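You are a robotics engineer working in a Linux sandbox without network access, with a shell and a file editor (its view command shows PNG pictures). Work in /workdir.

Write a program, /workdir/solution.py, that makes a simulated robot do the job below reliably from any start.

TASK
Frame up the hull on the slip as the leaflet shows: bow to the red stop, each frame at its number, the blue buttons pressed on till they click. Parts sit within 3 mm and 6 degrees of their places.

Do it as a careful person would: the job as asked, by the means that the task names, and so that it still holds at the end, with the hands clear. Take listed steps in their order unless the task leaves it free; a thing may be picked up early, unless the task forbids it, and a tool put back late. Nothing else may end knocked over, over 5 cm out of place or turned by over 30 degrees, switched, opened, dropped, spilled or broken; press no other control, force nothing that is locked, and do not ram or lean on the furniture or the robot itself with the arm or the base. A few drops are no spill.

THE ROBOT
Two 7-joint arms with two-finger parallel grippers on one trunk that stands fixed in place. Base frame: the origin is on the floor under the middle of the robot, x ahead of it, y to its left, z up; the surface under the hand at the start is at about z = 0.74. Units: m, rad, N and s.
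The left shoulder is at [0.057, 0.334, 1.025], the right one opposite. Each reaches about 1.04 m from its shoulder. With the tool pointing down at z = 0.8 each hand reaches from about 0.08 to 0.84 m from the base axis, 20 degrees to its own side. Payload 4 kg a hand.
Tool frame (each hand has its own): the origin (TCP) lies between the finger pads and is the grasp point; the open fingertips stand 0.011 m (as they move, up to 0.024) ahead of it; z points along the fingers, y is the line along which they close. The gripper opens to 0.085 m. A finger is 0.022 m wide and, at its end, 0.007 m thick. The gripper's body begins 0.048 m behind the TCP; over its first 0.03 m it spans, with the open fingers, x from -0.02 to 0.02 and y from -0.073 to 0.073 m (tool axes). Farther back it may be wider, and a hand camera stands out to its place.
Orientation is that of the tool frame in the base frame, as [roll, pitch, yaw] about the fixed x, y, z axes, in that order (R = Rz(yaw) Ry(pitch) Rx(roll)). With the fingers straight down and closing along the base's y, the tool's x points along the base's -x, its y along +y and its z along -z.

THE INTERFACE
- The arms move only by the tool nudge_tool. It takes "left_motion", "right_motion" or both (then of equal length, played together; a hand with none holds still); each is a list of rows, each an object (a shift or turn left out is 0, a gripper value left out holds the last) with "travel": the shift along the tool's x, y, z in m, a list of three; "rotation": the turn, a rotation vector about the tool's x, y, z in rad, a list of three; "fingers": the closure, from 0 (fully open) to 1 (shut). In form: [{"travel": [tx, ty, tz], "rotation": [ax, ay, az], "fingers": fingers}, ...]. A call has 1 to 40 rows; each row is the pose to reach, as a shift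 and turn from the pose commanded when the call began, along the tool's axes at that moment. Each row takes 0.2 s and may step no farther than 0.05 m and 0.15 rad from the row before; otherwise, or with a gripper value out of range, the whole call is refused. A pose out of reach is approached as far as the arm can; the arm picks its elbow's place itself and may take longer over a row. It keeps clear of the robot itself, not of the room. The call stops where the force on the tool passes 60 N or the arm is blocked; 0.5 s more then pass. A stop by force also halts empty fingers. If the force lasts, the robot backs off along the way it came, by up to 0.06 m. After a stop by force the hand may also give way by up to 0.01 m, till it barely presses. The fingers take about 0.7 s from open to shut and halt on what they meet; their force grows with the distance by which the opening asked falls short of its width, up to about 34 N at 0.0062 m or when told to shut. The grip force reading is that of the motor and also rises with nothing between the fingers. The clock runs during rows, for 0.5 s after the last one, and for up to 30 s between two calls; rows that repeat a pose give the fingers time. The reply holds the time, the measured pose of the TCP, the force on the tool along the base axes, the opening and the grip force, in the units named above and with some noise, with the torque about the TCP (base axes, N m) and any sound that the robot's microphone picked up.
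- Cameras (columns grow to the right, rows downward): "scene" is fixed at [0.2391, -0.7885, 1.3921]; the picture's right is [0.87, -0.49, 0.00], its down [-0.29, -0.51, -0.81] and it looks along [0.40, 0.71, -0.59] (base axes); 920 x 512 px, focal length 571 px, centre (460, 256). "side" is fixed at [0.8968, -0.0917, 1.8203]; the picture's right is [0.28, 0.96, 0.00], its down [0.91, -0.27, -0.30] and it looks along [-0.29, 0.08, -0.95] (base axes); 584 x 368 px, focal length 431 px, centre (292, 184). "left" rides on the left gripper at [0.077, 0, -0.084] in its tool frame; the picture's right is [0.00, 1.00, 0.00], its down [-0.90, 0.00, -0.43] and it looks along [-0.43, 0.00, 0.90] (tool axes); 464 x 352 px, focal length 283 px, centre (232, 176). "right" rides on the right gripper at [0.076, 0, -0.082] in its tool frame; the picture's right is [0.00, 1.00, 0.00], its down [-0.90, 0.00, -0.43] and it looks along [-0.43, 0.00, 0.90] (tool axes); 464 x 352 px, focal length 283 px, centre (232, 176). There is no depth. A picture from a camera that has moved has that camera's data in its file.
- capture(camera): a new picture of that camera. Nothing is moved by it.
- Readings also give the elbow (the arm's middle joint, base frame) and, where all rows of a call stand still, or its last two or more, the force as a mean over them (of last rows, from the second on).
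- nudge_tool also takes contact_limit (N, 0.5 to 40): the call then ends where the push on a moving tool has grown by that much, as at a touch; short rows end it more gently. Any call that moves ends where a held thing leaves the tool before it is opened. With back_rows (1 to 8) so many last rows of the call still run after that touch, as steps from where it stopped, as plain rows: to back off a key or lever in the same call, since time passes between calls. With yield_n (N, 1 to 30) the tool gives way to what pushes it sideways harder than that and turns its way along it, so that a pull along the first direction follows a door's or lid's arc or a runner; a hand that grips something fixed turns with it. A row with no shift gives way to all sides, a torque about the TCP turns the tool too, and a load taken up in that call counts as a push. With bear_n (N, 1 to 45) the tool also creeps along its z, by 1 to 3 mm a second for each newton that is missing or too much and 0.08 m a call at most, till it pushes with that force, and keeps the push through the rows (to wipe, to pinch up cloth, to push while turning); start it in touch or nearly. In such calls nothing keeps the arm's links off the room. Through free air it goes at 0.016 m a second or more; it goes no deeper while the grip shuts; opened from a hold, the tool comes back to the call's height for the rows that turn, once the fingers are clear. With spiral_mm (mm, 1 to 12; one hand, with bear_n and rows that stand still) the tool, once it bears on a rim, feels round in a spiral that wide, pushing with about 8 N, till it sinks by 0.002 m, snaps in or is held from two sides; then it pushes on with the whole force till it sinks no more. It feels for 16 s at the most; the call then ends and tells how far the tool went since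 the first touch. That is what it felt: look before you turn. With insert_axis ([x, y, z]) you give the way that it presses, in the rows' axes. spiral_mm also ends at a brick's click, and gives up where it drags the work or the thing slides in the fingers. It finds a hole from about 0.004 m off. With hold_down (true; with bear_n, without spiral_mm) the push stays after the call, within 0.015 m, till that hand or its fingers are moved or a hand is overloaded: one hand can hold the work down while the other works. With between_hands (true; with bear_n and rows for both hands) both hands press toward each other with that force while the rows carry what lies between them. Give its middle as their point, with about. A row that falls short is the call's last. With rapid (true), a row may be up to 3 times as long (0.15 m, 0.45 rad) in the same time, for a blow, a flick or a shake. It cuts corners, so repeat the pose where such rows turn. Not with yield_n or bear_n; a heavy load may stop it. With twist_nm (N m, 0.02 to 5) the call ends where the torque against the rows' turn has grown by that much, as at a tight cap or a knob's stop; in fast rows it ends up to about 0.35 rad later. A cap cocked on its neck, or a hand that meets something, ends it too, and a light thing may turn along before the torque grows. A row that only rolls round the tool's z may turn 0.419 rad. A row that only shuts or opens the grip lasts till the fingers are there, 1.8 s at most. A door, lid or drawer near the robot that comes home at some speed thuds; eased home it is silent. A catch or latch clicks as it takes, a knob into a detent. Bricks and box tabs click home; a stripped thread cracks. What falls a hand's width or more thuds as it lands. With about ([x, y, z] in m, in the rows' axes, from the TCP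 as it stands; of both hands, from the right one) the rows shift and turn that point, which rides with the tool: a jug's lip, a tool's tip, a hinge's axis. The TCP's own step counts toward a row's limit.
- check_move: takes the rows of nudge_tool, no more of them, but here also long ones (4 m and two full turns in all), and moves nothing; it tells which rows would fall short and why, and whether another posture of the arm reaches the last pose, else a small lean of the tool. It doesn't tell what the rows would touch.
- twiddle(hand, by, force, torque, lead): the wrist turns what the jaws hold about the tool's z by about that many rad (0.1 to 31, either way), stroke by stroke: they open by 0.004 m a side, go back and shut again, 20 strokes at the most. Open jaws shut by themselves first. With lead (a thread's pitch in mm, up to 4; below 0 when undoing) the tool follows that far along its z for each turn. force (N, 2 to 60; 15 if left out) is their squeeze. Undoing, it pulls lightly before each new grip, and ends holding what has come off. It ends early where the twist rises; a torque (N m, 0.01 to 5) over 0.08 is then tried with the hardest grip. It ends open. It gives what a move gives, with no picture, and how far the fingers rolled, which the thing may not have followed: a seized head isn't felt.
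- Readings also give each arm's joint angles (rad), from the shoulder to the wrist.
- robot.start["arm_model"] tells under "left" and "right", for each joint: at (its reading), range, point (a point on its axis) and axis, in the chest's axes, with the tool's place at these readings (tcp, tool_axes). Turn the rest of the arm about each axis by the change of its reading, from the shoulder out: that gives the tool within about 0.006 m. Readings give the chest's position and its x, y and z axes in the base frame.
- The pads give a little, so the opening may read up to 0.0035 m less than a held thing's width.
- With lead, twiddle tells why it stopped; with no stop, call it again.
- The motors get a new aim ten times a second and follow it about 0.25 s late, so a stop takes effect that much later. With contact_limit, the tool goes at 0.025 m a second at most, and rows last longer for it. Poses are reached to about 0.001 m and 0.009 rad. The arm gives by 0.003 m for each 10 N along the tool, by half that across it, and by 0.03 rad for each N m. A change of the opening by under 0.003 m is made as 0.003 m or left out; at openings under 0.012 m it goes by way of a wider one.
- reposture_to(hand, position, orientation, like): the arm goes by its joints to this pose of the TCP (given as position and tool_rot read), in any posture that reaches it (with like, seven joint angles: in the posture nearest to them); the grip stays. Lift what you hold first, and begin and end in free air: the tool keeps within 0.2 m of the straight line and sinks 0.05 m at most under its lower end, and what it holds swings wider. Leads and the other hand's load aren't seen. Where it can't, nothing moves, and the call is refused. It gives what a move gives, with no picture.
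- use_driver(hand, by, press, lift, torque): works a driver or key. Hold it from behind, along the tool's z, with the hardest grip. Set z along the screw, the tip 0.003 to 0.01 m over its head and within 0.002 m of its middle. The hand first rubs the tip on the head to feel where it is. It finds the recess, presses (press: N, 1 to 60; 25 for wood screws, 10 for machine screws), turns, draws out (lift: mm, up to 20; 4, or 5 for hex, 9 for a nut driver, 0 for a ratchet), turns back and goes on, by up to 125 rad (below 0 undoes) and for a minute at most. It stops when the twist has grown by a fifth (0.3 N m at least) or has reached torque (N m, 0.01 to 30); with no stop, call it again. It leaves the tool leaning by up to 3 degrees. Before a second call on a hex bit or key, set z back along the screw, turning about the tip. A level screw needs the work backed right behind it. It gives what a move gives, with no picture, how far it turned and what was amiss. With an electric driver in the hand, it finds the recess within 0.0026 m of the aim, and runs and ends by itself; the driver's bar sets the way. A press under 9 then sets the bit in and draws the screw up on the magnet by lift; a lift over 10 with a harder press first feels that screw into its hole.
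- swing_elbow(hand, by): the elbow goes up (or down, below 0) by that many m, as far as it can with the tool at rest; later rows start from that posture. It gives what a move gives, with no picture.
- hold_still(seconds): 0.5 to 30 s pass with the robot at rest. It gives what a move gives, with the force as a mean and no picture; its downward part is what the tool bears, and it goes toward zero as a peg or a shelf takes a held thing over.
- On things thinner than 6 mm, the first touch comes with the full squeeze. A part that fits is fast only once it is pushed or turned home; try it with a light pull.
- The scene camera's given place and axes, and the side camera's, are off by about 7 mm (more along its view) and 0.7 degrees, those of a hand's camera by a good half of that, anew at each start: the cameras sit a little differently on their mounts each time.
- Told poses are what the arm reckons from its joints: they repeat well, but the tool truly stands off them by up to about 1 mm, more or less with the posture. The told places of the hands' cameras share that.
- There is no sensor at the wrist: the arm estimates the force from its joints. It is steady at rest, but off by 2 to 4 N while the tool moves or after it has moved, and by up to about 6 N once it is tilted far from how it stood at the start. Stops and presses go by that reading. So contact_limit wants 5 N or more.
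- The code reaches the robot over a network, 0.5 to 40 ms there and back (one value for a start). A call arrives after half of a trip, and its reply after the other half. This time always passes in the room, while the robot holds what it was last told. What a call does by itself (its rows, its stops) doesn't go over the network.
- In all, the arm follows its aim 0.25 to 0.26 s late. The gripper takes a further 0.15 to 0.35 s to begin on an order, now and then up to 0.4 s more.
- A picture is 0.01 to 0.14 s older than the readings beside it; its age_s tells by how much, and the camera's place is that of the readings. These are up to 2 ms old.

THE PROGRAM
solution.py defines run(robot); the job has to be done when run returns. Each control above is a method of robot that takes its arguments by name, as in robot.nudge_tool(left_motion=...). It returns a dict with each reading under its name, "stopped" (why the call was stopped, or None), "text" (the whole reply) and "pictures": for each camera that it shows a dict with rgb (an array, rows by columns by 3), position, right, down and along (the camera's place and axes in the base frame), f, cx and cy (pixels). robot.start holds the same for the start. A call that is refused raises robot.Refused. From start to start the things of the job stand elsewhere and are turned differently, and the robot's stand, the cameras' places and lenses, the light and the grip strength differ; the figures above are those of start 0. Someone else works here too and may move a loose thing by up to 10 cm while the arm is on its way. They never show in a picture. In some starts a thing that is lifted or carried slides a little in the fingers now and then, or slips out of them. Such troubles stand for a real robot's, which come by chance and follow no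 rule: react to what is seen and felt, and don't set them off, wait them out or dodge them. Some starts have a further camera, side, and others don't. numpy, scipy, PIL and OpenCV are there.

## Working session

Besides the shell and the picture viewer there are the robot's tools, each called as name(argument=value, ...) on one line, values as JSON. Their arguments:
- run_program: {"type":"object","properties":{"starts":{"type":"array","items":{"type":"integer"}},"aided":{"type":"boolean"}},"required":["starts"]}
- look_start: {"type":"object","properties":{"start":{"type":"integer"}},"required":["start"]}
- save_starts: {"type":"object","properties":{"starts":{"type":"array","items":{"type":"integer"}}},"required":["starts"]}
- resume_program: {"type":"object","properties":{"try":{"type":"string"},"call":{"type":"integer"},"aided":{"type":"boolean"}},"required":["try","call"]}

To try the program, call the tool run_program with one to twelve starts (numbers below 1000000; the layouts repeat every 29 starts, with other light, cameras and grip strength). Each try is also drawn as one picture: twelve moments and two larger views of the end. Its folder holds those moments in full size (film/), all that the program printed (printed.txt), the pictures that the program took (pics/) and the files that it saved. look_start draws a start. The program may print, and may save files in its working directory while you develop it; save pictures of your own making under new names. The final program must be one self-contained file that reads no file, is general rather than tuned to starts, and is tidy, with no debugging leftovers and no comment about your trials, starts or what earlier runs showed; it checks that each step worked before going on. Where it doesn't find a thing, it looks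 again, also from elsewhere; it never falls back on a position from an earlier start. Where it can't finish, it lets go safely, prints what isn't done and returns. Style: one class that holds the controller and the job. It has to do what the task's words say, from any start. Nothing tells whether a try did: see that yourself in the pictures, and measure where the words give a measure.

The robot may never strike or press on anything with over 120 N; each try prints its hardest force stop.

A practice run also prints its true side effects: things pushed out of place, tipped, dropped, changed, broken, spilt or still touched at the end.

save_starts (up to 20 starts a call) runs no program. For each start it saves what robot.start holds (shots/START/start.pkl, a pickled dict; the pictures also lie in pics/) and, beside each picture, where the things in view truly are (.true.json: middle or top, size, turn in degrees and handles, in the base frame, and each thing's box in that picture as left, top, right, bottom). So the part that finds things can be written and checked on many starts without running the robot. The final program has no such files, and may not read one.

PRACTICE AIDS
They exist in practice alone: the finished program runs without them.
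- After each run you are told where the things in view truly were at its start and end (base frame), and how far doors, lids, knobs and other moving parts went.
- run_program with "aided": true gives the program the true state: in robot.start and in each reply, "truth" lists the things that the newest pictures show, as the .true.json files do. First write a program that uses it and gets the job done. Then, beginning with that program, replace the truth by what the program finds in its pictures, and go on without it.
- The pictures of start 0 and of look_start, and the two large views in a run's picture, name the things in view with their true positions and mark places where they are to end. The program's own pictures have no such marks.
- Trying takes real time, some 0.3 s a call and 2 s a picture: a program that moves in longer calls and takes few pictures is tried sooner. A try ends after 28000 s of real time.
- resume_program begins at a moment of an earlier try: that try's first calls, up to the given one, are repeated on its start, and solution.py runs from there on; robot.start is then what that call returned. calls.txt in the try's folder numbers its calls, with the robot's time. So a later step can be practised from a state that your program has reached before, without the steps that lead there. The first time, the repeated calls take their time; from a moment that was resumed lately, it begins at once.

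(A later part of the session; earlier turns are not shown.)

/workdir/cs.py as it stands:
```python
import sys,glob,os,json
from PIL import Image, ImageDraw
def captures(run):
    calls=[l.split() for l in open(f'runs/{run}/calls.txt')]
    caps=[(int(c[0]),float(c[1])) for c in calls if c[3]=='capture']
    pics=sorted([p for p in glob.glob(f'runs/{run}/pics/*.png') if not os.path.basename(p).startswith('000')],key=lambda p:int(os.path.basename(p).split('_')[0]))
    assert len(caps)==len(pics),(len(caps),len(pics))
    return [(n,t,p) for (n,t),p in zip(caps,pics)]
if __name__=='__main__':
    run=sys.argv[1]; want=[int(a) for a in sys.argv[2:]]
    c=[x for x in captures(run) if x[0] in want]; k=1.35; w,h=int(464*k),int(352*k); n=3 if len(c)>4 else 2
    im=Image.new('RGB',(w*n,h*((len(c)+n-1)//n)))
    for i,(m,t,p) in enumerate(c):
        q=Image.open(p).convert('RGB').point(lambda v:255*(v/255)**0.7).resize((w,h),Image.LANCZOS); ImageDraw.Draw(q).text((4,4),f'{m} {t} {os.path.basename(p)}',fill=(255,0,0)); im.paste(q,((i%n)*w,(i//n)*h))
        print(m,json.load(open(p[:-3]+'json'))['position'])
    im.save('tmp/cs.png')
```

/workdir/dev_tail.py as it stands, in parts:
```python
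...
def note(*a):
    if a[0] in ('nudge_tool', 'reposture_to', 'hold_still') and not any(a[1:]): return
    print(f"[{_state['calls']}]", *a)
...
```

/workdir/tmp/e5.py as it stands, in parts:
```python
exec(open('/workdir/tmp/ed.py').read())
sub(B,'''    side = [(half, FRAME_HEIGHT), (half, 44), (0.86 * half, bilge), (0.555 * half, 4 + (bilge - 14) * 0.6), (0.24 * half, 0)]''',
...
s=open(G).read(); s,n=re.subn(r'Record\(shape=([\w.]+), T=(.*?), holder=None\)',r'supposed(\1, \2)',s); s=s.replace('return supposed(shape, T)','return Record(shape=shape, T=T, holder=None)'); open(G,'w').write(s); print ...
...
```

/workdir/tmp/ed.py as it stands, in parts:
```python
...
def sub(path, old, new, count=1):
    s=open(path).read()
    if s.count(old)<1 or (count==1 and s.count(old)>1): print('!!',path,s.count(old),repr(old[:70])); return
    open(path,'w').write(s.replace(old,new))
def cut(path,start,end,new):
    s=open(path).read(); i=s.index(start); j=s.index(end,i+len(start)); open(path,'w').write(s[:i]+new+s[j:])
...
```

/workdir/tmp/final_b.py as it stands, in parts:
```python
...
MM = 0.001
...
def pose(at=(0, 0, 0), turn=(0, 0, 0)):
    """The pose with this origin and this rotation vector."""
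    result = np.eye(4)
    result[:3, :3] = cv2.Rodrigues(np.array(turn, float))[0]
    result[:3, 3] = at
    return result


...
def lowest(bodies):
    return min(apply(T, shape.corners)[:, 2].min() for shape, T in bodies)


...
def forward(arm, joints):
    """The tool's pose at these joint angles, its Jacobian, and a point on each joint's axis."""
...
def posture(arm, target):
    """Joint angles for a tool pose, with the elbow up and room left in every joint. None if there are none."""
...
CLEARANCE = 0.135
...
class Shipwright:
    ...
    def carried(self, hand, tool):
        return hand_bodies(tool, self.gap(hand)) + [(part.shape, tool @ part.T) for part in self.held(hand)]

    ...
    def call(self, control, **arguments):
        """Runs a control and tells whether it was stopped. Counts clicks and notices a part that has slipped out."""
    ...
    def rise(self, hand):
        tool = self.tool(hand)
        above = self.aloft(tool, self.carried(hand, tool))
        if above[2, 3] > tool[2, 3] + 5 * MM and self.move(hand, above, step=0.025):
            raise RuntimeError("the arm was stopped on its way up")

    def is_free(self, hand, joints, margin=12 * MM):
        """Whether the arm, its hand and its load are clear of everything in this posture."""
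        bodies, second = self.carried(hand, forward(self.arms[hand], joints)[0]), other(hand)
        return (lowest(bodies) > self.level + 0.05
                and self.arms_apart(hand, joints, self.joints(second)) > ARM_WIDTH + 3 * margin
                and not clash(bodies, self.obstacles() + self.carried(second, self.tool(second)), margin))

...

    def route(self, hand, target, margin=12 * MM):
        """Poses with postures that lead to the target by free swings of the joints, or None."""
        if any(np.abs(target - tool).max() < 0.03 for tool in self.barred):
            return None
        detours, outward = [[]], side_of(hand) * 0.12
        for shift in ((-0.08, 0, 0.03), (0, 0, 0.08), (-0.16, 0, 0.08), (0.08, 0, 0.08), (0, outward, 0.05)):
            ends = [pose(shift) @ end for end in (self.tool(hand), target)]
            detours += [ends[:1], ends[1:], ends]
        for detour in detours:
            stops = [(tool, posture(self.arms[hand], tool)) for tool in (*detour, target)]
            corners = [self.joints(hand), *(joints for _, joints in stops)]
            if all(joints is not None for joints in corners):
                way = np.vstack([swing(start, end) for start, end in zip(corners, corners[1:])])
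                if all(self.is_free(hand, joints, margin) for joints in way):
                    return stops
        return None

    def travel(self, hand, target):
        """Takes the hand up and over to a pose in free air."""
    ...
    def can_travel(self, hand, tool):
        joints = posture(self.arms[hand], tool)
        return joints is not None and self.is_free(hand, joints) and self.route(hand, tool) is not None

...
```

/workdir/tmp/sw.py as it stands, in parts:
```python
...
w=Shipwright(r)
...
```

resume_program(try="033_start1042", call=526, aided=true)

```text
start 1042: the program ran to its end; ended at 1097 s after 28 calls; force stops 0; side effects: deck button is still touched; picture: runs/039_start1042/film.png
truly, at the start (base frame, m): building slip middle [0.587, 0.065, 0.763], turned -90.0 degrees; keel middle [0.479, 0.062, 0.785], turned -90.0 degrees; hull frame middle [0.453, 0.414, 0.773], turned -90.0 degrees; hull frame middle [0.577, 0.371, 0.773], turned -90.0 degrees; hull frame middle [0.453, 0.328, 0.773], turned -90.0 degrees; hull frame middle [0.577, 0.457, 0.773], turned -90.0 degrees; hull frame middle [0.577, 0.328, 0.773], turned -90.0 degrees; hull frame middle [0.453, 0.371, 0.773], turned -90.0 degrees; hull frame middle [0.577, 0.414, 0.773], turned -90.0 degrees; hull frame middle [0.453, 0.457, 0.773], turned -90.0 degrees; stringer middle [0.355, 0.023, 0.748], turned -89.0 degrees; stringer middle [0.439, 0.07, 0.756], turned -90.0 degrees; aft deck middle [0.473, -0.253, 0.765], turned -90.0 degrees; fore deck middle [0.636, -0.326, 0.763], turned -170.0 degrees; deck button middle [0.357, -0.179, 0.748], turned -93.0 degrees; deck button middle [0.375, -0.316, 0.755], turned -160.0 degrees
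truly, at the end (base frame, m): building slip middle [0.587, 0.065, 0.763], turned -90.0 degrees; keel middle [0.587, 0.057, 0.805], turned -90.0 degrees; aft deck middle [0.587, 0.146, 0.839], turned -90.0 degrees; fore deck middle [0.587, -0.024, 0.839], turned -90.0 degrees; deck button middle [0.356, -0.179, 0.874], turned -91.0 degrees; deck button middle [0.375, -0.316, 0.755], turned -160.0 degrees; hull project board middle [0.515, 0.065, 0.75], turned -90.0 degrees; tray middle [0.61, -0.56, 0.755], turned -90.0 degrees; dabber middle [0.62, -0.71, 0.77], turned -90.0 degrees
0 5.3 None [-0.295, 0.846, -0.016, 1.449, -0.984, 1.41, -0.817] [([0.587, 0.065, 0.763], -90.0, 0)] [0, 2, 0]
1 5.6 None [1.326, 0.667, 0.019, 1.496, 0.616, 0.918, -1.649] [([0.587, 0.065, 0.763], -90.0, 0)] [0, 87, 0]
2 5.4 None [-0.293, 0.846, -0.012, 1.45, -0.988, 1.414, -0.815] [([0.587, 0.065, 0.763], -90.0, 0)] [0, 1, 0]
3 5.3 None [1.323, 0.667, 0.014, 1.496, 0.62, 0.918, -1.648] [([0.587, 0.065, 0.763], -90.0, 0)] [0, 89, 0]
4 5.4 None [-0.29, 0.846, -0.009, 1.452, -0.991, 1.414, -0.817] [([0.587, 0.065, 0.763], -90.0, 0)] [0, 1, 0]
5 5.8 None [1.33, 0.667, 0.031, 1.492, 0.599, 0.918, -1.635] [([0.587, 0.065, 0.763], -90.0, 0)] [0, 88, 0]
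6 5.3 None [-0.295, 0.855, -0.014, 1.449, -0.988, 1.41, -0.81] [([0.587, 0.065, 0.763], -90.0, 0)] [0, 1, 0]
7 5.4 None [1.333, 0.67, 0.033, 1.499, 0.609, 0.908, -1.646] [([0.587, 0.065, 0.763], -90.0, 0)] [0, 89, 0]
8 5.3 None [-0.293, 0.862, -0.012, 1.45, -0.99, 1.407, -0.801] [([0.587, 0.065, 0.763], -90.0, 0)] [0, 1, 0]
9 5.4 None [1.333, 0.679, 0.031, 1.503, 0.616, 0.901, -1.66] [([0.587, 0.065, 0.763], -90.0, 0)] [0, 90, 0]
10 5.3 None [-0.293, 0.869, -0.012, 1.45, -0.99, 1.405, -0.799] [([0.587, 0.065, 0.763], -90.0, 0)] [0, 2, 0]
11 5.4 None [1.321, 0.684, 0.012, 1.506, 0.63, 0.901, -1.674] [([0.587, 0.065, 0.763], -90.0, 0)] [0, 90, 0]
12 5.5 None [-0.295, 0.874, -0.016, 1.457, -0.991, 1.395, -0.787] [([0.587, 0.065, 0.763], -90.0, 0)] [0, 1, 0]
13 5.6 None [1.337, 0.691, 0.042, 1.508, 0.611, 0.883, -1.658] [([0.587, 0.065, 0.763], -90.0, 0)] [0, 90, 0]
```

```bash
cd /workdir && cp -r src tmp/src_v7 && grep -ln "def swing_to" src/*.py && cat tmp/ed.py && grep -n "def swing_to" -A16 src/*.py && grep -n "def travel" -A10 src/*.py && cat build.sh
```

```text
src/g_robot.py
import sys
def sub(path, old, new, count=1):
    s=open(path).read()
    if s.count(old)<1 or (count==1 and s.count(old)>1): print('!!',path,s.count(old),repr(old[:70])); return
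    open(path,'w').write(s.replace(old,new))
def cut(path,start,end,new):
    s=open(path).read(); i=s.index(start); j=s.index(end,i+len(start)); open(path,'w').write(s[:i]+new+s[j:])
A,B,C,D,E,F,G=['/workdir/src/'+n+'.py' for n in 'a_head b_shapes c_fit d_find e_kin f_plan g_robot'.split()]
src/g_robot.py:228:    def swing_to(self, hand, tool, joints, splits=3):
src/g_robot.py-229-        """Swings the joints to this posture; a swing that is refused is made in halves."""
src/g_robot.py-230-        place, angles = list(tool[:3, 3]), list(Rotation.from_matrix(tool[:3, :3]).as_euler("xyz"))
src/g_robot.py-231-        try:
src/g_robot.py-232-            if self.call("reposture_to", hand=hand, position=place, orientation=angles, like=list(joints)):
src/g_robot.py-233-                self.barred += [tool] * ("force" in str(self.reading["stopped"]))
src/g_robot.py-234-                raise RuntimeError(f"the {hand} arm was stopped on its way")
src/g_robot.py-235-        except self.robot.Refused:
src/g_robot.py-236-            if not splits:
src/g_robot.py-237-                raise
src/g_robot.py-238-            note("split", splits)  # DEV
src/g_robot.py-239-            halfway = (self.joints(hand) + joints) / 2
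src/g_robot.py-240-            self.swing_to(hand, forward(self.arms[hand], halfway)[0], halfway, splits - 1)
src/g_robot.py-241-            self.swing_to(hand, tool, joints, splits - 1)
src/g_robot.py-242-
src/g_robot.py-243-    def can_travel(self, hand, tool):
src/g_robot.py-244-        joints = posture(self.arms[hand], tool)
src/g_robot.py:219:    def travel(self, hand, target):
src/g_robot.py-220-        """Takes the hand up and over to a pose in free air."""
src/g_robot.py-221-        self.rise(hand)
src/g_robot.py-222-        stops = self.route(hand, target) or self.route(hand, target, 3 * MM)
src/g_robot.py-223-        if stops is None:
src/g_robot.py-224-            raise RuntimeError(f"the {hand} arm has no free way")
src/g_robot.py-225-        for tool, joints in stops:
src/g_robot.py-226-            self.swing_to(hand, tool, joints)
src/g_robot.py-227-
src/g_robot.py-228-    def swing_to(self, hand, tool, joints, splits=3):
src/g_robot.py-229-        """Swings the joints to this posture; a swing that is refused is made in halves."""
#!/bin/bash
# build.sh [final | drop probability]
cd /workdir
if [ "$1" = final ]; then cat src/[a-y]_*.py | grep -v '# DEV' > solution.py; else cat src/[a-y]_*.py dev_tail.py | sed "s/^DROPS = 0/DROPS = ${1:-0}/" > solution.py; fi
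python -c "import ast;ast.parse(open('solution.py').read())" && wc -l solution.py
```

```bash
cd /workdir && python - <<'EOF'
exec(open('/workdir/tmp/ed.py').read())
sub(G,'def is_free(self, hand, joints, margin=12 * MM):','def is_free(self, hand, joints, margin=12 * MM, height=0.05):')
sub(G,'return (lowest(bodies) > self.level + 0.05\n','return (lowest(bodies) > self.level + height\n')
sub(G,'def route(self, hand, target, margin=12 * MM):','def route(self, hand, target, margin=12 * MM, height=0.05):')
sub(G,'if all(self.is_free(hand, joints, margin) for joints in way):','if all(self.is_free(hand, joints, margin, height) for joints in way):')
cut(G,'    def travel(self, hand, target):','    def can_travel(','''    def travel(self, hand, target):
        """Takes the hand up and over to a pose in free air, by a way that stays high if there is one."""
        self.rise(hand)
        high = np.clip(lowest(self.carried(hand, target)) - self.level, 0.07, CLEARANCE) - 0.02
        stops = self.route(hand, target, height=high) or self.route(hand, target) or self.route(hand, target, 3 * MM)
        if stops is None:
            raise RuntimeError(f"the {hand} arm has no free way")
        if len(stops) > 1: note("detour", len(stops), len(self.route(hand, target) or []))  # DEV
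        for tool, joints in stops:
            self.swing_to(hand, tool, joints)

    def swing_to(self, hand, tool, joints, splits=3):
        """Swings the joints to this posture. A swing that is refused is made in halves, and so is one
        that sags or bows far out, since the arm would then go a way of its own."""
        halfway, ends = (self.joints(hand) + joints) / 2, np.array([self.tool(hand)[:3, 3], tool[:3, 3]])
        middle = forward(self.arms[hand], halfway)[0]
        bowed = middle[2, 3] < ends[:, 2].min() - 0.03 or np.linalg.norm(middle[:3, 3] - ends.mean(0)) > 0.17
        if not (bowed and splits):
            place, angles = list(tool[:3, 3]), list(Rotation.from_matrix(tool[:3, :3]).as_euler("xyz"))
            try:
                if self.call("reposture_to", hand=hand, position=place, orientation=angles, like=list(joints)):
                    self.barred += [tool] * ("force" in str(self.reading["stopped"]))
                    raise RuntimeError(f"the {hand} arm was stopped on its way")
                return
            except self.robot.Refused:
                if not splits:
                    raise
        note("split", splits, bowed, round(ends[:, 2].min() - middle[2, 3], 3), round(np.linalg.norm(middle[:3, 3] - ends.mean(0)), 3))  # DEV
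        self.swing_to(hand, middle, halfway, splits - 1)
        self.swing_to(hand, tool, joints, splits - 1)

''')
EOF
./build.sh final && python lint.py && diff tmp/final_b.py solution.py | head -70; cat >> tmp/sw.py <<'EOF'
print('--- route')
import time
w.reading=dict(start); 
A=pose((0.3431,-0.1793,0.9097),Rotation.from_euler('xyz',[-3.141,-0.513,-0.03]).as_rotvec())
w.reading.update({'left_position':A[:3,3],'left_tool_rot':[-3.141,-0.513,-0.03],'left_joint angles':[1.316,0.668,0.003,1.496,0.628,0.923,-1.656],'left_finger_gap':0.0168,
 'right_position':[0.3598,-0.5596,1.0198],'right_tool_rot':[3.14,-0.004,-0.002],'right_joint angles':[-0.62,0.194,0.045,1.73,-0.01,1.215,0.667]})
w.leaflet.T=pose((0.76,0.036,0.74))
for h in (0.05,0.115):
    t=time.time(); st=w.route('left',B,height=h); print(h,time.time()-t,[s[0][:3,3] for s in st])
EOF
python tmp/sw.py | sed -n '/--- route/,$p'
```

```text
2305 solution.py
unused function run
unused global run
missing attributes set()
1232c1232
<     def is_free(self, hand, joints, margin=12 * MM):
---
>     def is_free(self, hand, joints, margin=12 * MM, height=0.05):
1235c1235
<         return (lowest(bodies) > self.level + 0.05
---
>         return (lowest(bodies) > self.level + height
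1242c1242
<     def route(self, hand, target, margin=12 * MM):
---
>     def route(self, hand, target, margin=12 * MM, height=0.05):
1255c1255
<                 if all(self.is_free(hand, joints, margin) for joints in way):
---
>                 if all(self.is_free(hand, joints, margin, height) for joints in way):
1260c1260
<         """Takes the hand up and over to a pose in free air."""
---
>         """Takes the hand up and over to a pose in free air, by a way that stays high if there is one."""
1262c1262,1263
<         stops = self.route(hand, target) or self.route(hand, target, 3 * MM)
---
>         high = np.clip(lowest(self.carried(hand, target)) - self.level, 0.07, CLEARANCE) - 0.02
>         stops = self.route(hand, target, height=high) or self.route(hand, target) or self.route(hand, target, 3 * MM)
1269,1280c1270,1286
<         """Swings the joints to this posture; a swing that is refused is made in halves."""
<         place, angles = list(tool[:3, 3]), list(Rotation.from_matrix(tool[:3, :3]).as_euler("xyz"))
<         try:
<             if self.call("reposture_to", hand=hand, position=place, orientation=angles, like=list(joints)):
<                 self.barred += [tool] * ("force" in str(self.reading["stopped"]))
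<                 raise RuntimeError(f"the {hand} arm was stopped on its way")
<         except self.robot.Refused:
<             if not splits:
<                 raise
<             halfway = (self.joints(hand) + joints) / 2
<             self.swing_to(hand, forward(self.arms[hand], halfway)[0], halfway, splits - 1)
<             self.swing_to(hand, tool, joints, splits - 1)
---
>         """Swings the joints to this posture. A swing that is refused is made in halves, and so is one
>         that sags or bows far out, since the arm would then go a way of its own."""
>         halfway, ends = (self.joints(hand) + joints) / 2, np.array([self.tool(hand)[:3, 3], tool[:3, 3]])
>         middle = forward(self.arms[hand], halfway)[0]
>         bowed = middle[2, 3] < ends[:, 2].min() - 0.03 or np.linalg.norm(middle[:3, 3] - ends.mean(0)) > 0.17
>         if not (bowed and splits):
>             place, angles = list(tool[:3, 3]), list(Rotation.from_matrix(tool[:3, :3]).as_euler("xyz"))
>             try:
>                 if self.call("reposture_to", hand=hand, position=place, orientation=angles, like=list(joints)):
>                     self.barred += [tool] * ("force" in str(self.reading["stopped"]))
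>                     raise RuntimeError(f"the {hand} arm was stopped on its way")
>                 return
>             except self.robot.Refused:
>                 if not splits:
>                     raise
>         self.swing_to(hand, middle, halfway, splits - 1)
>         self.swing_to(hand, tool, joints, splits - 1)
--- route
0.05 0.07589054107666016 [array([0.5856, 0.2149, 0.9389])]
0.115 0.11998963356018066 [array([ 0.3431, -0.1793,  0.9897]), array([0.5856, 0.2149, 1.0189]), array([0.5856, 0.2149, 0.9389])]
```

```bash
cd /workdir && cp solution.py tmp/final_c.py && tail -3 solution.py
```

```text
def run(robot):
    Shipwright(robot).build()
```

run_program(starts=[1043,1044,1045,1046,1047,1048,1049,1050,1051,1071])

```text
start 1043: the program ran to its end; ended at 1226 s after 633 calls; force stops 0; side effects: none; picture: runs/040_start1043/film.png
truly, at the start (base frame, m): building slip middle [0.672, 0.049, 0.763], turned -83.0 degrees; keel middle [0.529, 0.062, 0.785], turned -90.0 degrees; hull frame middle [0.503, 0.414, 0.773], turned -90.0 degrees; hull frame middle [0.627, 0.371, 0.773], turned -90.0 degrees; hull frame middle [0.503, 0.328, 0.773], turned -90.0 degrees; hull frame middle [0.627, 0.457, 0.773], turned -90.0 degrees; hull frame middle [0.627, 0.328, 0.773], turned -90.0 degrees; hull frame middle [0.503, 0.371, 0.773], turned -90.0 degrees; hull frame middle [0.627, 0.414, 0.773], turned -90.0 degrees; hull frame middle [0.503, 0.457, 0.773], turned -90.0 degrees; stringer middle [0.453, 0.07, 0.756], turned -90.0 degrees; stringer middle [0.489, 0.07, 0.756], turned -90.0 degrees; aft deck middle [0.523, -0.253, 0.765], turned -90.0 degrees; fore deck middle [0.73, -0.289, 0.757], turned -66.0 degrees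; deck button middle [0.406, -0.175, 0.747], turned -4.0 degrees; deck button middle [0.445, -0.22, 0.755], turned -27.0 degrees
truly, at the end (base frame, m): building slip middle [0.672, 0.049, 0.763], turned -83.0 degrees; keel middle [0.673, 0.042, 0.805], turned -83.0 degrees; hull frame middle [0.653, 0.2, 0.805], turned -83.0 degrees; hull frame middle [0.658, 0.163, 0.805], turned -84.0 degrees; hull frame middle [0.662, 0.125, 0.805], turned -83.0 degrees; hull frame middle [0.667, 0.087, 0.805], turned -83.0 degrees; hull frame middle [0.672, 0.05, 0.805], turned -83.0 degrees; hull frame middle [0.677, 0.012, 0.805], turned -83.0 degrees; hull frame middle [0.682, -0.026, 0.805], turned -83.0 degrees; hull frame middle [0.686, -0.063, 0.805], turned 97.0 degrees; stringer middle [0.693, 0.071, 0.822], turned -83.0 degrees; stringer middle [0.646, 0.067, 0.822], turned -83.0 degrees; aft deck middle [0.661, 0.13, 0.839], turned -83.0 degrees; fore deck middle [0.684, -0.038, 0.839], turned -82.0 degrees; deck button middle [0.656, 0.181, 0.842], turned 77.0 degrees; deck button middle [0.689, -0.082, 0.842], turned -8.0 degrees
The hull is framed up.

start 1044: the program ran to its end; ended at 1537 s after 740 calls; force stops 0; side effects: none; picture: runs/040_start1044/film.png
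truly, at the start (base frame, m): building slip middle [0.658, 0.063, 0.763], turned -91.0 degrees; keel middle [0.529, 0.012, 0.785], turned -90.0 degrees; hull frame middle [0.503, 0.364, 0.773], turned -90.0 degrees; hull frame middle [0.627, 0.321, 0.773], turned -90.0 degrees; hull frame middle [0.503, 0.278, 0.773], turned -90.0 degrees; hull frame middle [0.627, 0.407, 0.773], turned -90.0 degrees; hull frame middle [0.627, 0.278, 0.773], turned -90.0 degrees; hull frame middle [0.503, 0.321, 0.773], turned -90.0 degrees; hull frame middle [0.627, 0.364, 0.773], turned -90.0 degrees; hull frame middle [0.503, 0.407, 0.773], turned -90.0 degrees; stringer middle [0.453, 0.02, 0.756], turned -90.0 degrees; stringer middle [0.579, 0.018, 0.756], turned 93.0 degrees; aft deck middle [0.523, -0.303, 0.765], turned -90.0 degrees; fore deck middle [0.73, -0.335, 0.759], turned 19.0 degrees; deck button middle [0.407, -0.325, 0.748], turned 89.0 degrees; deck button middle [0.435, -0.393, 0.755], turned 98.0 degrees
truly, at the end (base frame, m): building slip middle [0.658, 0.063, 0.763], turned -91.0 degrees; keel middle [0.657, 0.056, 0.806], turned -91.0 degrees; hull frame middle [0.661, 0.216, 0.805], turned -91.0 degrees; hull frame middle [0.66, 0.178, 0.805], turned -93.0 degrees; hull frame middle [0.659, 0.14, 0.805], turned -92.0 degrees; hull frame middle [0.658, 0.102, 0.805], turned -92.0 degrees; hull frame middle [0.658, 0.064, 0.805], turned -92.0 degrees; hull frame middle [0.657, 0.026, 0.805], turned -91.0 degrees; hull frame middle [0.656, -0.012, 0.805], turned 88.0 degrees; hull frame middle [0.656, -0.05, 0.805], turned -91.0 degrees; stringer middle [0.682, 0.082, 0.822], turned -91.0 degrees; stringer middle [0.634, 0.083, 0.822], turned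 89.0 degrees; aft deck middle [0.659, 0.145, 0.84], turned -91.0 degrees; fore deck middle [0.656, -0.025, 0.84], turned -91.0 degrees; deck button middle [0.66, 0.197, 0.842], turned -163.0 degrees; deck button middle [0.655, -0.069, 0.842], turned 87.0 degrees
fit_in frame 7: it slipped out of the fingers
fit_in frame 7: it slipped out of the fingers
The hull is framed up.

start 1045: the program ran to its end; ended at 1184 s after 623 calls; force stops 0; side effects: none; picture: runs/040_start1045/film.png
truly, at the start (base frame, m): building slip middle [0.484, 0.123, 0.763], turned -90.0 degrees; keel middle [0.376, 0.12, 0.785], turned -90.0 degrees; hull frame middle [0.35, 0.472, 0.773], turned -90.0 degrees; hull frame middle [0.474, 0.429, 0.773], turned -90.0 degrees; hull frame middle [0.35, 0.386, 0.773], turned -90.0 degrees; hull frame middle [0.473, 0.515, 0.773], turned -90.0 degrees; hull frame middle [0.474, 0.386, 0.773], turned -90.0 degrees; hull frame middle [0.35, 0.429, 0.773], turned -90.0 degrees; hull frame middle [0.474, 0.472, 0.773], turned -90.0 degrees; hull frame middle [0.349, 0.515, 0.773], turned -90.0 degrees; stringer middle [0.284, 0.175, 0.756], turned -93.0 degrees; stringer middle [0.336, 0.128, 0.756], turned -90.0 degrees; aft deck middle [0.371, -0.195, 0.765], turned -90.0 degrees; fore deck middle [0.501, -0.2, 0.765], turned -90.0 degrees; deck button middle [0.271, -0.269, 0.755], turned 122.0 degrees; deck button middle [0.335, -0.33, 0.747], turned 68.0 degrees
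truly, at the end (base frame, m): building slip middle [0.484, 0.123, 0.763], turned -90.0 degrees; keel middle [0.484, 0.114, 0.805], turned -90.0 degrees; hull frame middle [0.484, 0.274, 0.805], turned -90.0 degrees; hull frame middle [0.484, 0.236, 0.805], turned -90.0 degrees; hull frame middle [0.484, 0.198, 0.805], turned -90.0 degrees; hull frame middle [0.484, 0.16, 0.805], turned -90.0 degrees; hull frame middle [0.484, 0.122, 0.805], turned -90.0 degrees; hull frame middle [0.484, 0.084, 0.805], turned -90.0 degrees; hull frame middle [0.484, 0.046, 0.805], turned -90.0 degrees; hull frame middle [0.484, 0.008, 0.805], turned -90.0 degrees; stringer middle [0.508, 0.141, 0.822], turned -90.0 degrees; stringer middle [0.46, 0.141, 0.822], turned -90.0 degrees; aft deck middle [0.484, 0.203, 0.839], turned -90.0 degrees; fore deck middle [0.485, 0.034, 0.839], turned -90.0 degrees; deck button middle [0.484, 0.255, 0.842], turned -128.0 degrees; deck button middle [0.484, -0.011, 0.842], turned 86.0 degrees
The hull is framed up.

start 1046: the program ran to its end; ended at 1465 s after 719 calls; force stops 0; side effects: none; picture: runs/040_start1046/film.png
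truly, at the start (base frame, m): building slip middle [0.637, 0.065, 0.763], turned -90.0 degrees; keel middle [0.529, 0.062, 0.785], turned -90.0 degrees; hull frame middle [0.503, 0.414, 0.773], turned -90.0 degrees; hull frame middle [0.627, 0.371, 0.773], turned -90.0 degrees; hull frame middle [0.503, 0.328, 0.773], turned -90.0 degrees; hull frame middle [0.627, 0.457, 0.773], turned -90.0 degrees; hull frame middle [0.627, 0.328, 0.773], turned -90.0 degrees; hull frame middle [0.503, 0.371, 0.773], turned -90.0 degrees; hull frame middle [0.627, 0.414, 0.773], turned -90.0 degrees; hull frame middle [0.503, 0.457, 0.773], turned -90.0 degrees; stringer middle [0.428, 0.019, 0.756], turned -81.0 degrees; stringer middle [0.489, 0.07, 0.756], turned -90.0 degrees; aft deck middle [0.523, -0.252, 0.765], turned -90.0 degrees; fore deck middle [0.692, -0.221, 0.764], turned 177.0 degrees; deck button middle [0.441, -0.271, 0.755], turned 105.0 degrees; deck button middle [0.411, -0.373, 0.747], turned -23.0 degrees
truly, at the end (base frame, m): building slip middle [0.637, 0.065, 0.763], turned -90.0 degrees; keel middle [0.637, 0.058, 0.805], turned -90.0 degrees; hull frame middle [0.637, 0.218, 0.805], turned -90.0 degrees; hull frame middle [0.637, 0.18, 0.805], turned -90.0 degrees; hull frame middle [0.637, 0.142, 0.805], turned -90.0 degrees; hull frame middle [0.637, 0.104, 0.805], turned -90.0 degrees; hull frame middle [0.638, 0.066, 0.805], turned -90.0 degrees; hull frame middle [0.638, 0.028, 0.805], turned -90.0 degrees; hull frame middle [0.637, -0.01, 0.805], turned -90.0 degrees; hull frame middle [0.637, -0.048, 0.805], turned -90.0 degrees; stringer middle [0.661, 0.085, 0.822], turned -90.0 degrees; stringer middle [0.613, 0.085, 0.822],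 turned -90.0 degrees; aft deck middle [0.637, 0.147, 0.839], turned -90.0 degrees; fore deck middle [0.638, -0.022, 0.839], turned -90.0 degrees; deck button middle [0.637, 0.199, 0.842], turned -175.0 degrees; deck button middle [0.637, -0.067, 0.842], turned -52.0 degrees
fit_in frame 7: it slipped out of the fingers
fit_in fore button: it is not where it was
The hull is framed up.

start 1047: the program ran to its end; ended at 1186 s after 629 calls; force stops 0; side effects: none; picture: runs/040_start1047/film.png
truly, at the start (base frame, m): building slip middle [0.487, 0.015, 0.763], turned -90.0 degrees; keel middle [0.379, 0.012, 0.785], turned -90.0 degrees; hull frame middle [0.353, 0.364, 0.773], turned -90.0 degrees; hull frame middle [0.477, 0.321, 0.773], turned -90.0 degrees; hull frame middle [0.353, 0.278, 0.773], turned -90.0 degrees; hull frame middle [0.477, 0.407, 0.773], turned -90.0 degrees; hull frame middle [0.477, 0.278, 0.773], turned -90.0 degrees; hull frame middle [0.353, 0.321, 0.773], turned -90.0 degrees; hull frame middle [0.477, 0.364, 0.773], turned -90.0 degrees; hull frame middle [0.353, 0.407, 0.773], turned -90.0 degrees; stringer middle [0.359, 0.303, 0.756], turned -1.0 degrees; stringer middle [0.339, 0.02, 0.756], turned -90.0 degrees; aft deck middle [0.373, -0.303, 0.765], turned -90.0 degrees; fore deck middle [0.543, -0.336, 0.764], turned -174.0 degrees; deck button middle [0.254, -0.315, 0.747], turned 66.0 degrees; deck button middle [0.289, -0.33, 0.755], turned -90.0 degrees
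truly, at the end (base frame, m): building slip middle [0.487, 0.015, 0.763], turned -90.0 degrees; keel middle [0.487, 0.007, 0.805], turned -90.0 degrees; hull frame middle [0.487, 0.167, 0.805], turned -90.0 degrees; hull frame middle [0.487, 0.129, 0.805], turned -90.0 degrees; hull frame middle [0.487, 0.091, 0.805], turned -90.0 degrees; hull frame middle [0.487, 0.053, 0.805], turned -90.0 degrees; hull frame middle [0.487, 0.015, 0.805], turned -90.0 degrees; hull frame middle [0.487, -0.023, 0.805], turned -90.0 degrees; hull frame middle [0.487, -0.061, 0.805], turned -89.0 degrees; hull frame middle [0.487, -0.099, 0.805], turned -90.0 degrees; stringer middle [0.51, 0.034, 0.822], turned -90.0 degrees; stringer middle [0.463, 0.034, 0.822], turned -90.0 degrees; aft deck middle [0.487, 0.096, 0.839], turned -90.0 degrees; fore deck middle [0.488, -0.073, 0.839], turned -90.0 degrees; deck button middle [0.487, 0.148, 0.842], turned 114.0 degrees; deck button middle [0.487, -0.118, 0.842], turned -67.0 degrees
The hull is framed up.

start 1048: the program ran to its end; ended at 1403 s after 670 calls; force stops 0; side effects: none; picture: runs/040_start1048/film.png
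truly, at the start (base frame, m): building slip middle [0.637, 0.015, 0.763], turned -90.0 degrees; keel middle [0.529, 0.012, 0.785], turned -90.0 degrees; hull frame middle [0.503, 0.364, 0.773], turned -90.0 degrees; hull frame middle [0.627, 0.321, 0.773], turned -90.0 degrees; hull frame middle [0.503, 0.278, 0.773], turned -90.0 degrees; hull frame middle [0.627, 0.407, 0.773], turned -90.0 degrees; hull frame middle [0.627, 0.278, 0.773], turned -90.0 degrees; hull frame middle [0.503, 0.321, 0.773], turned -90.0 degrees; hull frame middle [0.627, 0.364, 0.773], turned -90.0 degrees; hull frame middle [0.503, 0.407, 0.773], turned -90.0 degrees; stringer middle [0.432, 0.076, 0.756], turned 102.0 degrees; stringer middle [0.489, 0.02, 0.756], turned -90.0 degrees; aft deck middle [0.5, -0.339, 0.765], turned 20.0 degrees; fore deck middle [0.703, -0.36, 0.763], turned -170.0 degrees; deck button middle [0.404, -0.193, 0.747], turned 105.0 degrees; deck button middle [0.443, -0.214, 0.755], turned 131.0 degrees
truly, at the end (base frame, m): building slip middle [0.637, 0.015, 0.763], turned -90.0 degrees; keel middle [0.637, 0.007, 0.805], turned -90.0 degrees; hull frame middle [0.637, 0.168, 0.805], turned -90.0 degrees; hull frame middle [0.637, 0.13, 0.805], turned -90.0 degrees; hull frame middle [0.637, 0.092, 0.805], turned -90.0 degrees; hull frame middle [0.637, 0.054, 0.805], turned -89.0 degrees; hull frame middle [0.637, 0.015, 0.805], turned -89.0 degrees; hull frame middle [0.637, -0.022, 0.805], turned -90.0 degrees; hull frame middle [0.637, -0.061, 0.805], turned -91.0 degrees; hull frame middle [0.637, -0.098, 0.805], turned -90.0 degrees; stringer middle [0.613, 0.035, 0.822], turned 90.0 degrees; stringer middle [0.661, 0.034, 0.822], turned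 -90.0 degrees; aft deck middle [0.636, 0.097, 0.839], turned -90.0 degrees; fore deck middle [0.637, -0.073, 0.839], turned -90.0 degrees; deck button middle [0.637, 0.148, 0.842], turned 108.0 degrees; deck button middle [0.637, -0.118, 0.842], turned 146.0 degrees
fit_in starboard stringer: it is not where it was
The hull is framed up.

start 1049: the program ran to its end; ended at 1359 s after 658 calls; force stops 0; side effects: none; picture: runs/040_start1049/film.png
truly, at the start (base frame, m): building slip middle [0.637, 0.115, 0.763], turned -90.0 degrees; keel middle [0.529, 0.112, 0.785], turned -90.0 degrees; hull frame middle [0.503, 0.464, 0.773], turned -90.0 degrees; hull frame middle [0.627, 0.421, 0.773], turned -90.0 degrees; hull frame middle [0.503, 0.378, 0.773], turned -90.0 degrees; hull frame middle [0.627, 0.507, 0.773], turned -90.0 degrees; hull frame middle [0.627, 0.378, 0.773], turned -90.0 degrees; hull frame middle [0.503, 0.421, 0.773], turned -90.0 degrees; hull frame middle [0.627, 0.464, 0.773], turned -90.0 degrees; hull frame middle [0.503, 0.507, 0.773], turned -90.0 degrees; stringer middle [0.453, 0.12, 0.756], turned -90.0 degrees; stringer middle [0.489, 0.12, 0.756], turned -90.0 degrees; aft deck middle [0.534, -0.222, 0.765], turned 95.0 degrees; fore deck middle [0.705, -0.219, 0.761], turned -57.0 degrees; deck button middle [0.406, -0.228, 0.748], turned 94.0 degrees; deck button middle [0.406, -0.267, 0.748], turned 81.0 degrees
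truly, at the end (base frame, m): building slip middle [0.637, 0.115, 0.763], turned -90.0 degrees; keel middle [0.637, 0.108, 0.805], turned -90.0 degrees; hull frame middle [0.637, 0.267, 0.805], turned -90.0 degrees; hull frame middle [0.637, 0.229, 0.805], turned -90.0 degrees; hull frame middle [0.637, 0.192, 0.805], turned -90.0 degrees; hull frame middle [0.637, 0.154, 0.805], turned -90.0 degrees; hull frame middle [0.637, 0.116, 0.805], turned -90.0 degrees; hull frame middle [0.637, 0.078, 0.805], turned -90.0 degrees; hull frame middle [0.637, 0.039, 0.805], turned -89.0 degrees; hull frame middle [0.637, 0.002, 0.805], turned -90.0 degrees; stringer middle [0.661, 0.135, 0.822], turned -90.0 degrees; stringer middle [0.613, 0.134, 0.822], turned -90.0 degrees; aft deck middle [0.638, 0.197, 0.839], turned -91.0 degrees; fore deck middle [0.637, 0.027, 0.839], turned -90.0 degrees; deck button middle [0.637, 0.249, 0.842], turned -146.0 degrees; deck button middle [0.637, -0.017, 0.842], turned -149.0 degrees
fit_in frame 4: it slipped out of the fingers
The hull is framed up.

start 1050: the program ran to its end; ended at 1211 s after 635 calls; force stops 0; side effects: none; picture: runs/040_start1050/film.png
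truly, at the start (base frame, m): building slip middle [0.487, -0.035, 0.763], turned -90.0 degrees; keel middle [0.379, -0.038, 0.785], turned -90.0 degrees; hull frame middle [0.353, 0.314, 0.773], turned -90.0 degrees; hull frame middle [0.477, 0.271, 0.773], turned -90.0 degrees; hull frame middle [0.353, 0.228, 0.773], turned -90.0 degrees; hull frame middle [0.477, 0.357, 0.773], turned -90.0 degrees; hull frame middle [0.477, 0.228, 0.773], turned -90.0 degrees; hull frame middle [0.353, 0.271, 0.773], turned -90.0 degrees; hull frame middle [0.477, 0.314, 0.773], turned -90.0 degrees; hull frame middle [0.353, 0.357, 0.773], turned -90.0 degrees; stringer middle [0.278, -0.091, 0.756], turned 94.0 degrees; stringer middle [0.339, -0.03, 0.756], turned -90.0 degrees; aft deck middle [0.373, -0.353, 0.765], turned -90.0 degrees; fore deck middle [0.536, -0.366, 0.765], turned 120.0 degrees; deck button middle [0.273, -0.305, 0.755], turned 86.0 degrees; deck button middle [0.331, -0.474, 0.748], turned -178.0 degrees
truly, at the end (base frame, m): building slip middle [0.487, -0.035, 0.763], turned -90.0 degrees; keel middle [0.487, -0.042, 0.805], turned -90.0 degrees; hull frame middle [0.487, 0.118, 0.805], turned -90.0 degrees; hull frame middle [0.487, 0.08, 0.805], turned -90.0 degrees; hull frame middle [0.487, 0.042, 0.805], turned -90.0 degrees; hull frame middle [0.487, 0.004, 0.805], turned -90.0 degrees; hull frame middle [0.487, -0.034, 0.805], turned -90.0 degrees; hull frame middle [0.487, -0.072, 0.805], turned -90.0 degrees; hull frame middle [0.487, -0.11, 0.805], turned -90.0 degrees; hull frame middle [0.487, -0.148, 0.805], turned -90.0 degrees; stringer middle [0.463, -0.016, 0.822], turned 90.0 degrees; stringer middle [0.511, -0.016,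 0.822], turned -90.0 degrees; aft deck middle [0.488, 0.048, 0.839], turned -90.0 degrees; fore deck middle [0.486, -0.123, 0.839], turned -90.0 degrees; deck button middle [0.487, -0.167, 0.842], turned 114.0 degrees; deck button middle [0.487, 0.099, 0.842], turned -44.0 degrees
The hull is framed up.

start 1051: the program ran to its end; ended at 1538 s after 734 calls; force stops 0; side effects: none; picture: runs/040_start1051/film.png
truly, at the start (base frame, m): building slip middle [0.587, 0.115, 0.763], turned -90.0 degrees; keel middle [0.479, 0.112, 0.785], turned -90.0 degrees; hull frame middle [0.453, 0.464, 0.773], turned -90.0 degrees; hull frame middle [0.577, 0.421, 0.773], turned -90.0 degrees; hull frame middle [0.453, 0.378, 0.773], turned -90.0 degrees; hull frame middle [0.577, 0.507, 0.773], turned -90.0 degrees; hull frame middle [0.577, 0.378, 0.773], turned -90.0 degrees; hull frame middle [0.453, 0.421, 0.773], turned -90.0 degrees; hull frame middle [0.577, 0.464, 0.773], turned -90.0 degrees; hull frame middle [0.453, 0.507, 0.773], turned -90.0 degrees; stringer middle [0.403, 0.03, 0.756], turned 91.0 degrees; stringer middle [0.515, 0.056, 0.756], turned 86.0 degrees; aft deck middle [0.473, -0.203, 0.765], turned -90.0 degrees; fore deck middle [0.66, -0.27, 0.762], turned 6.0 degrees; deck button middle [0.344, -0.175, 0.748], turned -81.0 degrees; deck button middle [0.369, -0.311, 0.755], turned 16.0 degrees
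truly, at the end (base frame, m): building slip middle [0.587, 0.115, 0.763], turned -90.0 degrees; keel middle [0.587, 0.107, 0.805], turned -90.0 degrees; hull frame middle [0.587, 0.266, 0.805], turned 90.0 degrees; hull frame middle [0.587, 0.228, 0.805], turned -90.0 degrees; hull frame middle [0.587, 0.191, 0.805], turned -90.0 degrees; hull frame middle [0.587, 0.153, 0.805], turned -90.0 degrees; hull frame middle [0.587, 0.115, 0.805], turned -90.0 degrees; hull frame middle [0.587, 0.077, 0.805], turned -90.0 degrees; hull frame middle [0.587, 0.039, 0.805], turned -89.0 degrees; hull frame middle [0.587, 0.001, 0.805], turned -90.0 degrees; stringer middle [0.611, 0.134, 0.822], turned 90.0 degrees; aft deck middle [0.587, 0.196, 0.839], turned -90.0 degrees; fore deck middle [0.588, 0.026, 0.839], turned -89.0 degrees; deck button middle [0.587, -0.018, 0.842], turned 149.0 degrees; deck button middle [0.587, 0.248, 0.842], turned 100.0 degrees; tray middle [0.61, -0.51, 0.755], turned -90.0 degrees
fit_in frame 1: it slipped out of the fingers
fit_in port stringer: it slipped out of the fingers
fit_in aft deck: it slipped out of the fingers
The hull is framed up.

start 1071: the program ran to its end; ended at 1227 s after 633 calls; force stops 0; side effects: none; picture: runs/040_start1071/film.png
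truly, at the start (base frame, m): building slip middle [0.587, 0.065, 0.763], turned -90.0 degrees; keel middle [0.479, 0.062, 0.785], turned -90.0 degrees; hull frame middle [0.453, 0.414, 0.773], turned -90.0 degrees; hull frame middle [0.577, 0.371, 0.773], turned -90.0 degrees; hull frame middle [0.453, 0.328, 0.773], turned -90.0 degrees; hull frame middle [0.577, 0.457, 0.773], turned -90.0 degrees; hull frame middle [0.577, 0.328, 0.773], turned -90.0 degrees; hull frame middle [0.453, 0.371, 0.773], turned -90.0 degrees; hull frame middle [0.577, 0.414, 0.773], turned -90.0 degrees; hull frame middle [0.453, 0.457, 0.773], turned -90.0 degrees; stringer middle [0.355, 0.023, 0.748], turned -89.0 degrees; stringer middle [0.439, 0.07, 0.756], turned -90.0 degrees; aft deck middle [0.473, -0.253, 0.765], turned -90.0 degrees; fore deck middle [0.636, -0.326, 0.763], turned -170.0 degrees; deck button middle [0.357, -0.179, 0.748], turned -93.0 degrees; deck button middle [0.375, -0.316, 0.755], turned -160.0 degrees
truly, at the end (base frame, m): building slip middle [0.587, 0.065, 0.763], turned -90.0 degrees; keel middle [0.587, 0.057, 0.805], turned -90.0 degrees; hull frame middle [0.587, 0.217, 0.805], turned -90.0 degrees; hull frame middle [0.587, 0.179, 0.805], turned -90.0 degrees; hull frame middle [0.587, 0.141, 0.805], turned -90.0 degrees; hull frame middle [0.587, 0.103, 0.805], turned -90.0 degrees; hull frame middle [0.587, 0.065, 0.805], turned -90.0 degrees; hull frame middle [0.587, 0.027, 0.805], turned -90.0 degrees; hull frame middle [0.587, -0.011, 0.805], turned -89.0 degrees; hull frame middle [0.587, -0.049, 0.805], turned -90.0 degrees; stringer middle [0.563, 0.084, 0.822], turned -90.0 degrees; stringer middle [0.611, 0.083, 0.822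], turned -90.0 degrees; aft deck middle [0.588, 0.146, 0.839], turned -90.0 degrees; fore deck middle [0.586, -0.024, 0.839], turned -90.0 degrees; deck button middle [0.587, -0.068, 0.842], turned -32.0 degrees; deck button middle [0.587, 0.198, 0.842], turned -101.0 degrees
fit_in starboard stringer: the fingers met something beside it
The hull is framed up.
```

```bash
cd /workdir; ls runs/040_start1051/film; python -c "
from cs import captures
print([(n,t,p.split('_')[-1][0]) for n,t,p in captures('040_start1051') if 850<t<1200])
"
```

```text
00_0s.png
01_44s.png
02_103s.png
03_180s.png
04_257s.png
05_371s.png
06_467s.png
07_650s.png
08_907s.png
09_1135s.png
10_1333s.png
11_1538s.png
[(410, 867.7, 'l'), (413, 870.7, 'l'), (416, 873.1, 'l'), (419, 880.4, 'l'), (431, 908.1, 'l'), (434, 913.4, 'l'), (437, 917.7, 'l'), (440, 921.8, 'l'), (443, 925.9, 'l'), (446, 930.8, 'l'), (449, 966.9, 'l'), (452, 969.9, 'l'), (455, 972.3, 'l'), (458, 979.3, 'l'), (469, 998.4, 'l'), (470, 998.4, 'r'), (478, 1010.4, 'l'), (479, 1010.4, 'r'), (484, 1031.4, 'l'), (487, 1034.9, 'l'), (490, 1037.4, 'l'), (493, 1044.6, 'l'), (502, 1060.8, 'l'), (503, 1060.8, 'r'), (511, 1073.8, 'l'), (512, 1073.9, 'r'), (517, 1087.3, 'l'), (520, 1090.2, 'l'), (523, 1096.5, 'l'), (535, 1120.9, 'r'), (538, 1136.4, 'r'), (541, 1141.2, 'r'), (544, 1145.3, 'r'), (547, 1149.3, 'r'), (550, 1153.6, 'r'), (555, 1189.4, 'l'), (558, 1192.3, 'l'), (561, 1198.8, 'l')]
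```

View /workdir/runs/040_start1051/film.png

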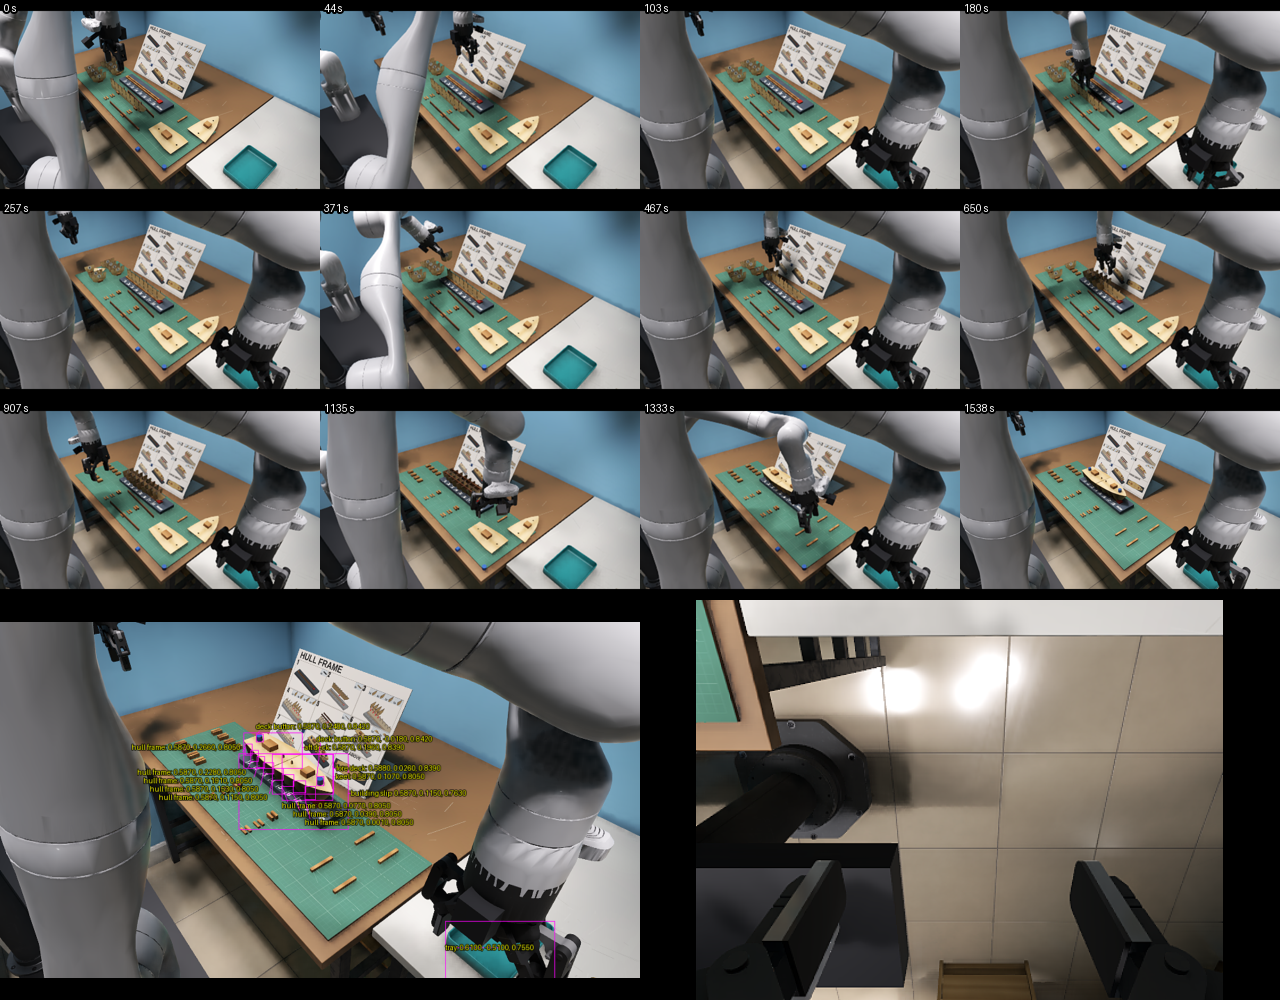

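```bash
cd /workdir && python cs.py 040_start1051 478 479 511 512; cmp solution.py tmp/final_c.py && python lint.py; grep -n "open(\|DEV\|note(\|truth" solution.py | head
```

```text
478 [0.6116, 0.02, 0.9862]
479 [0.3499, 0.0376, 1.0493]
511 [0.5635, 0.1352, 0.987]
512 [0.3055, 0.0378, 1.0504]
unused function run
unused global run
missing attributes set()
```

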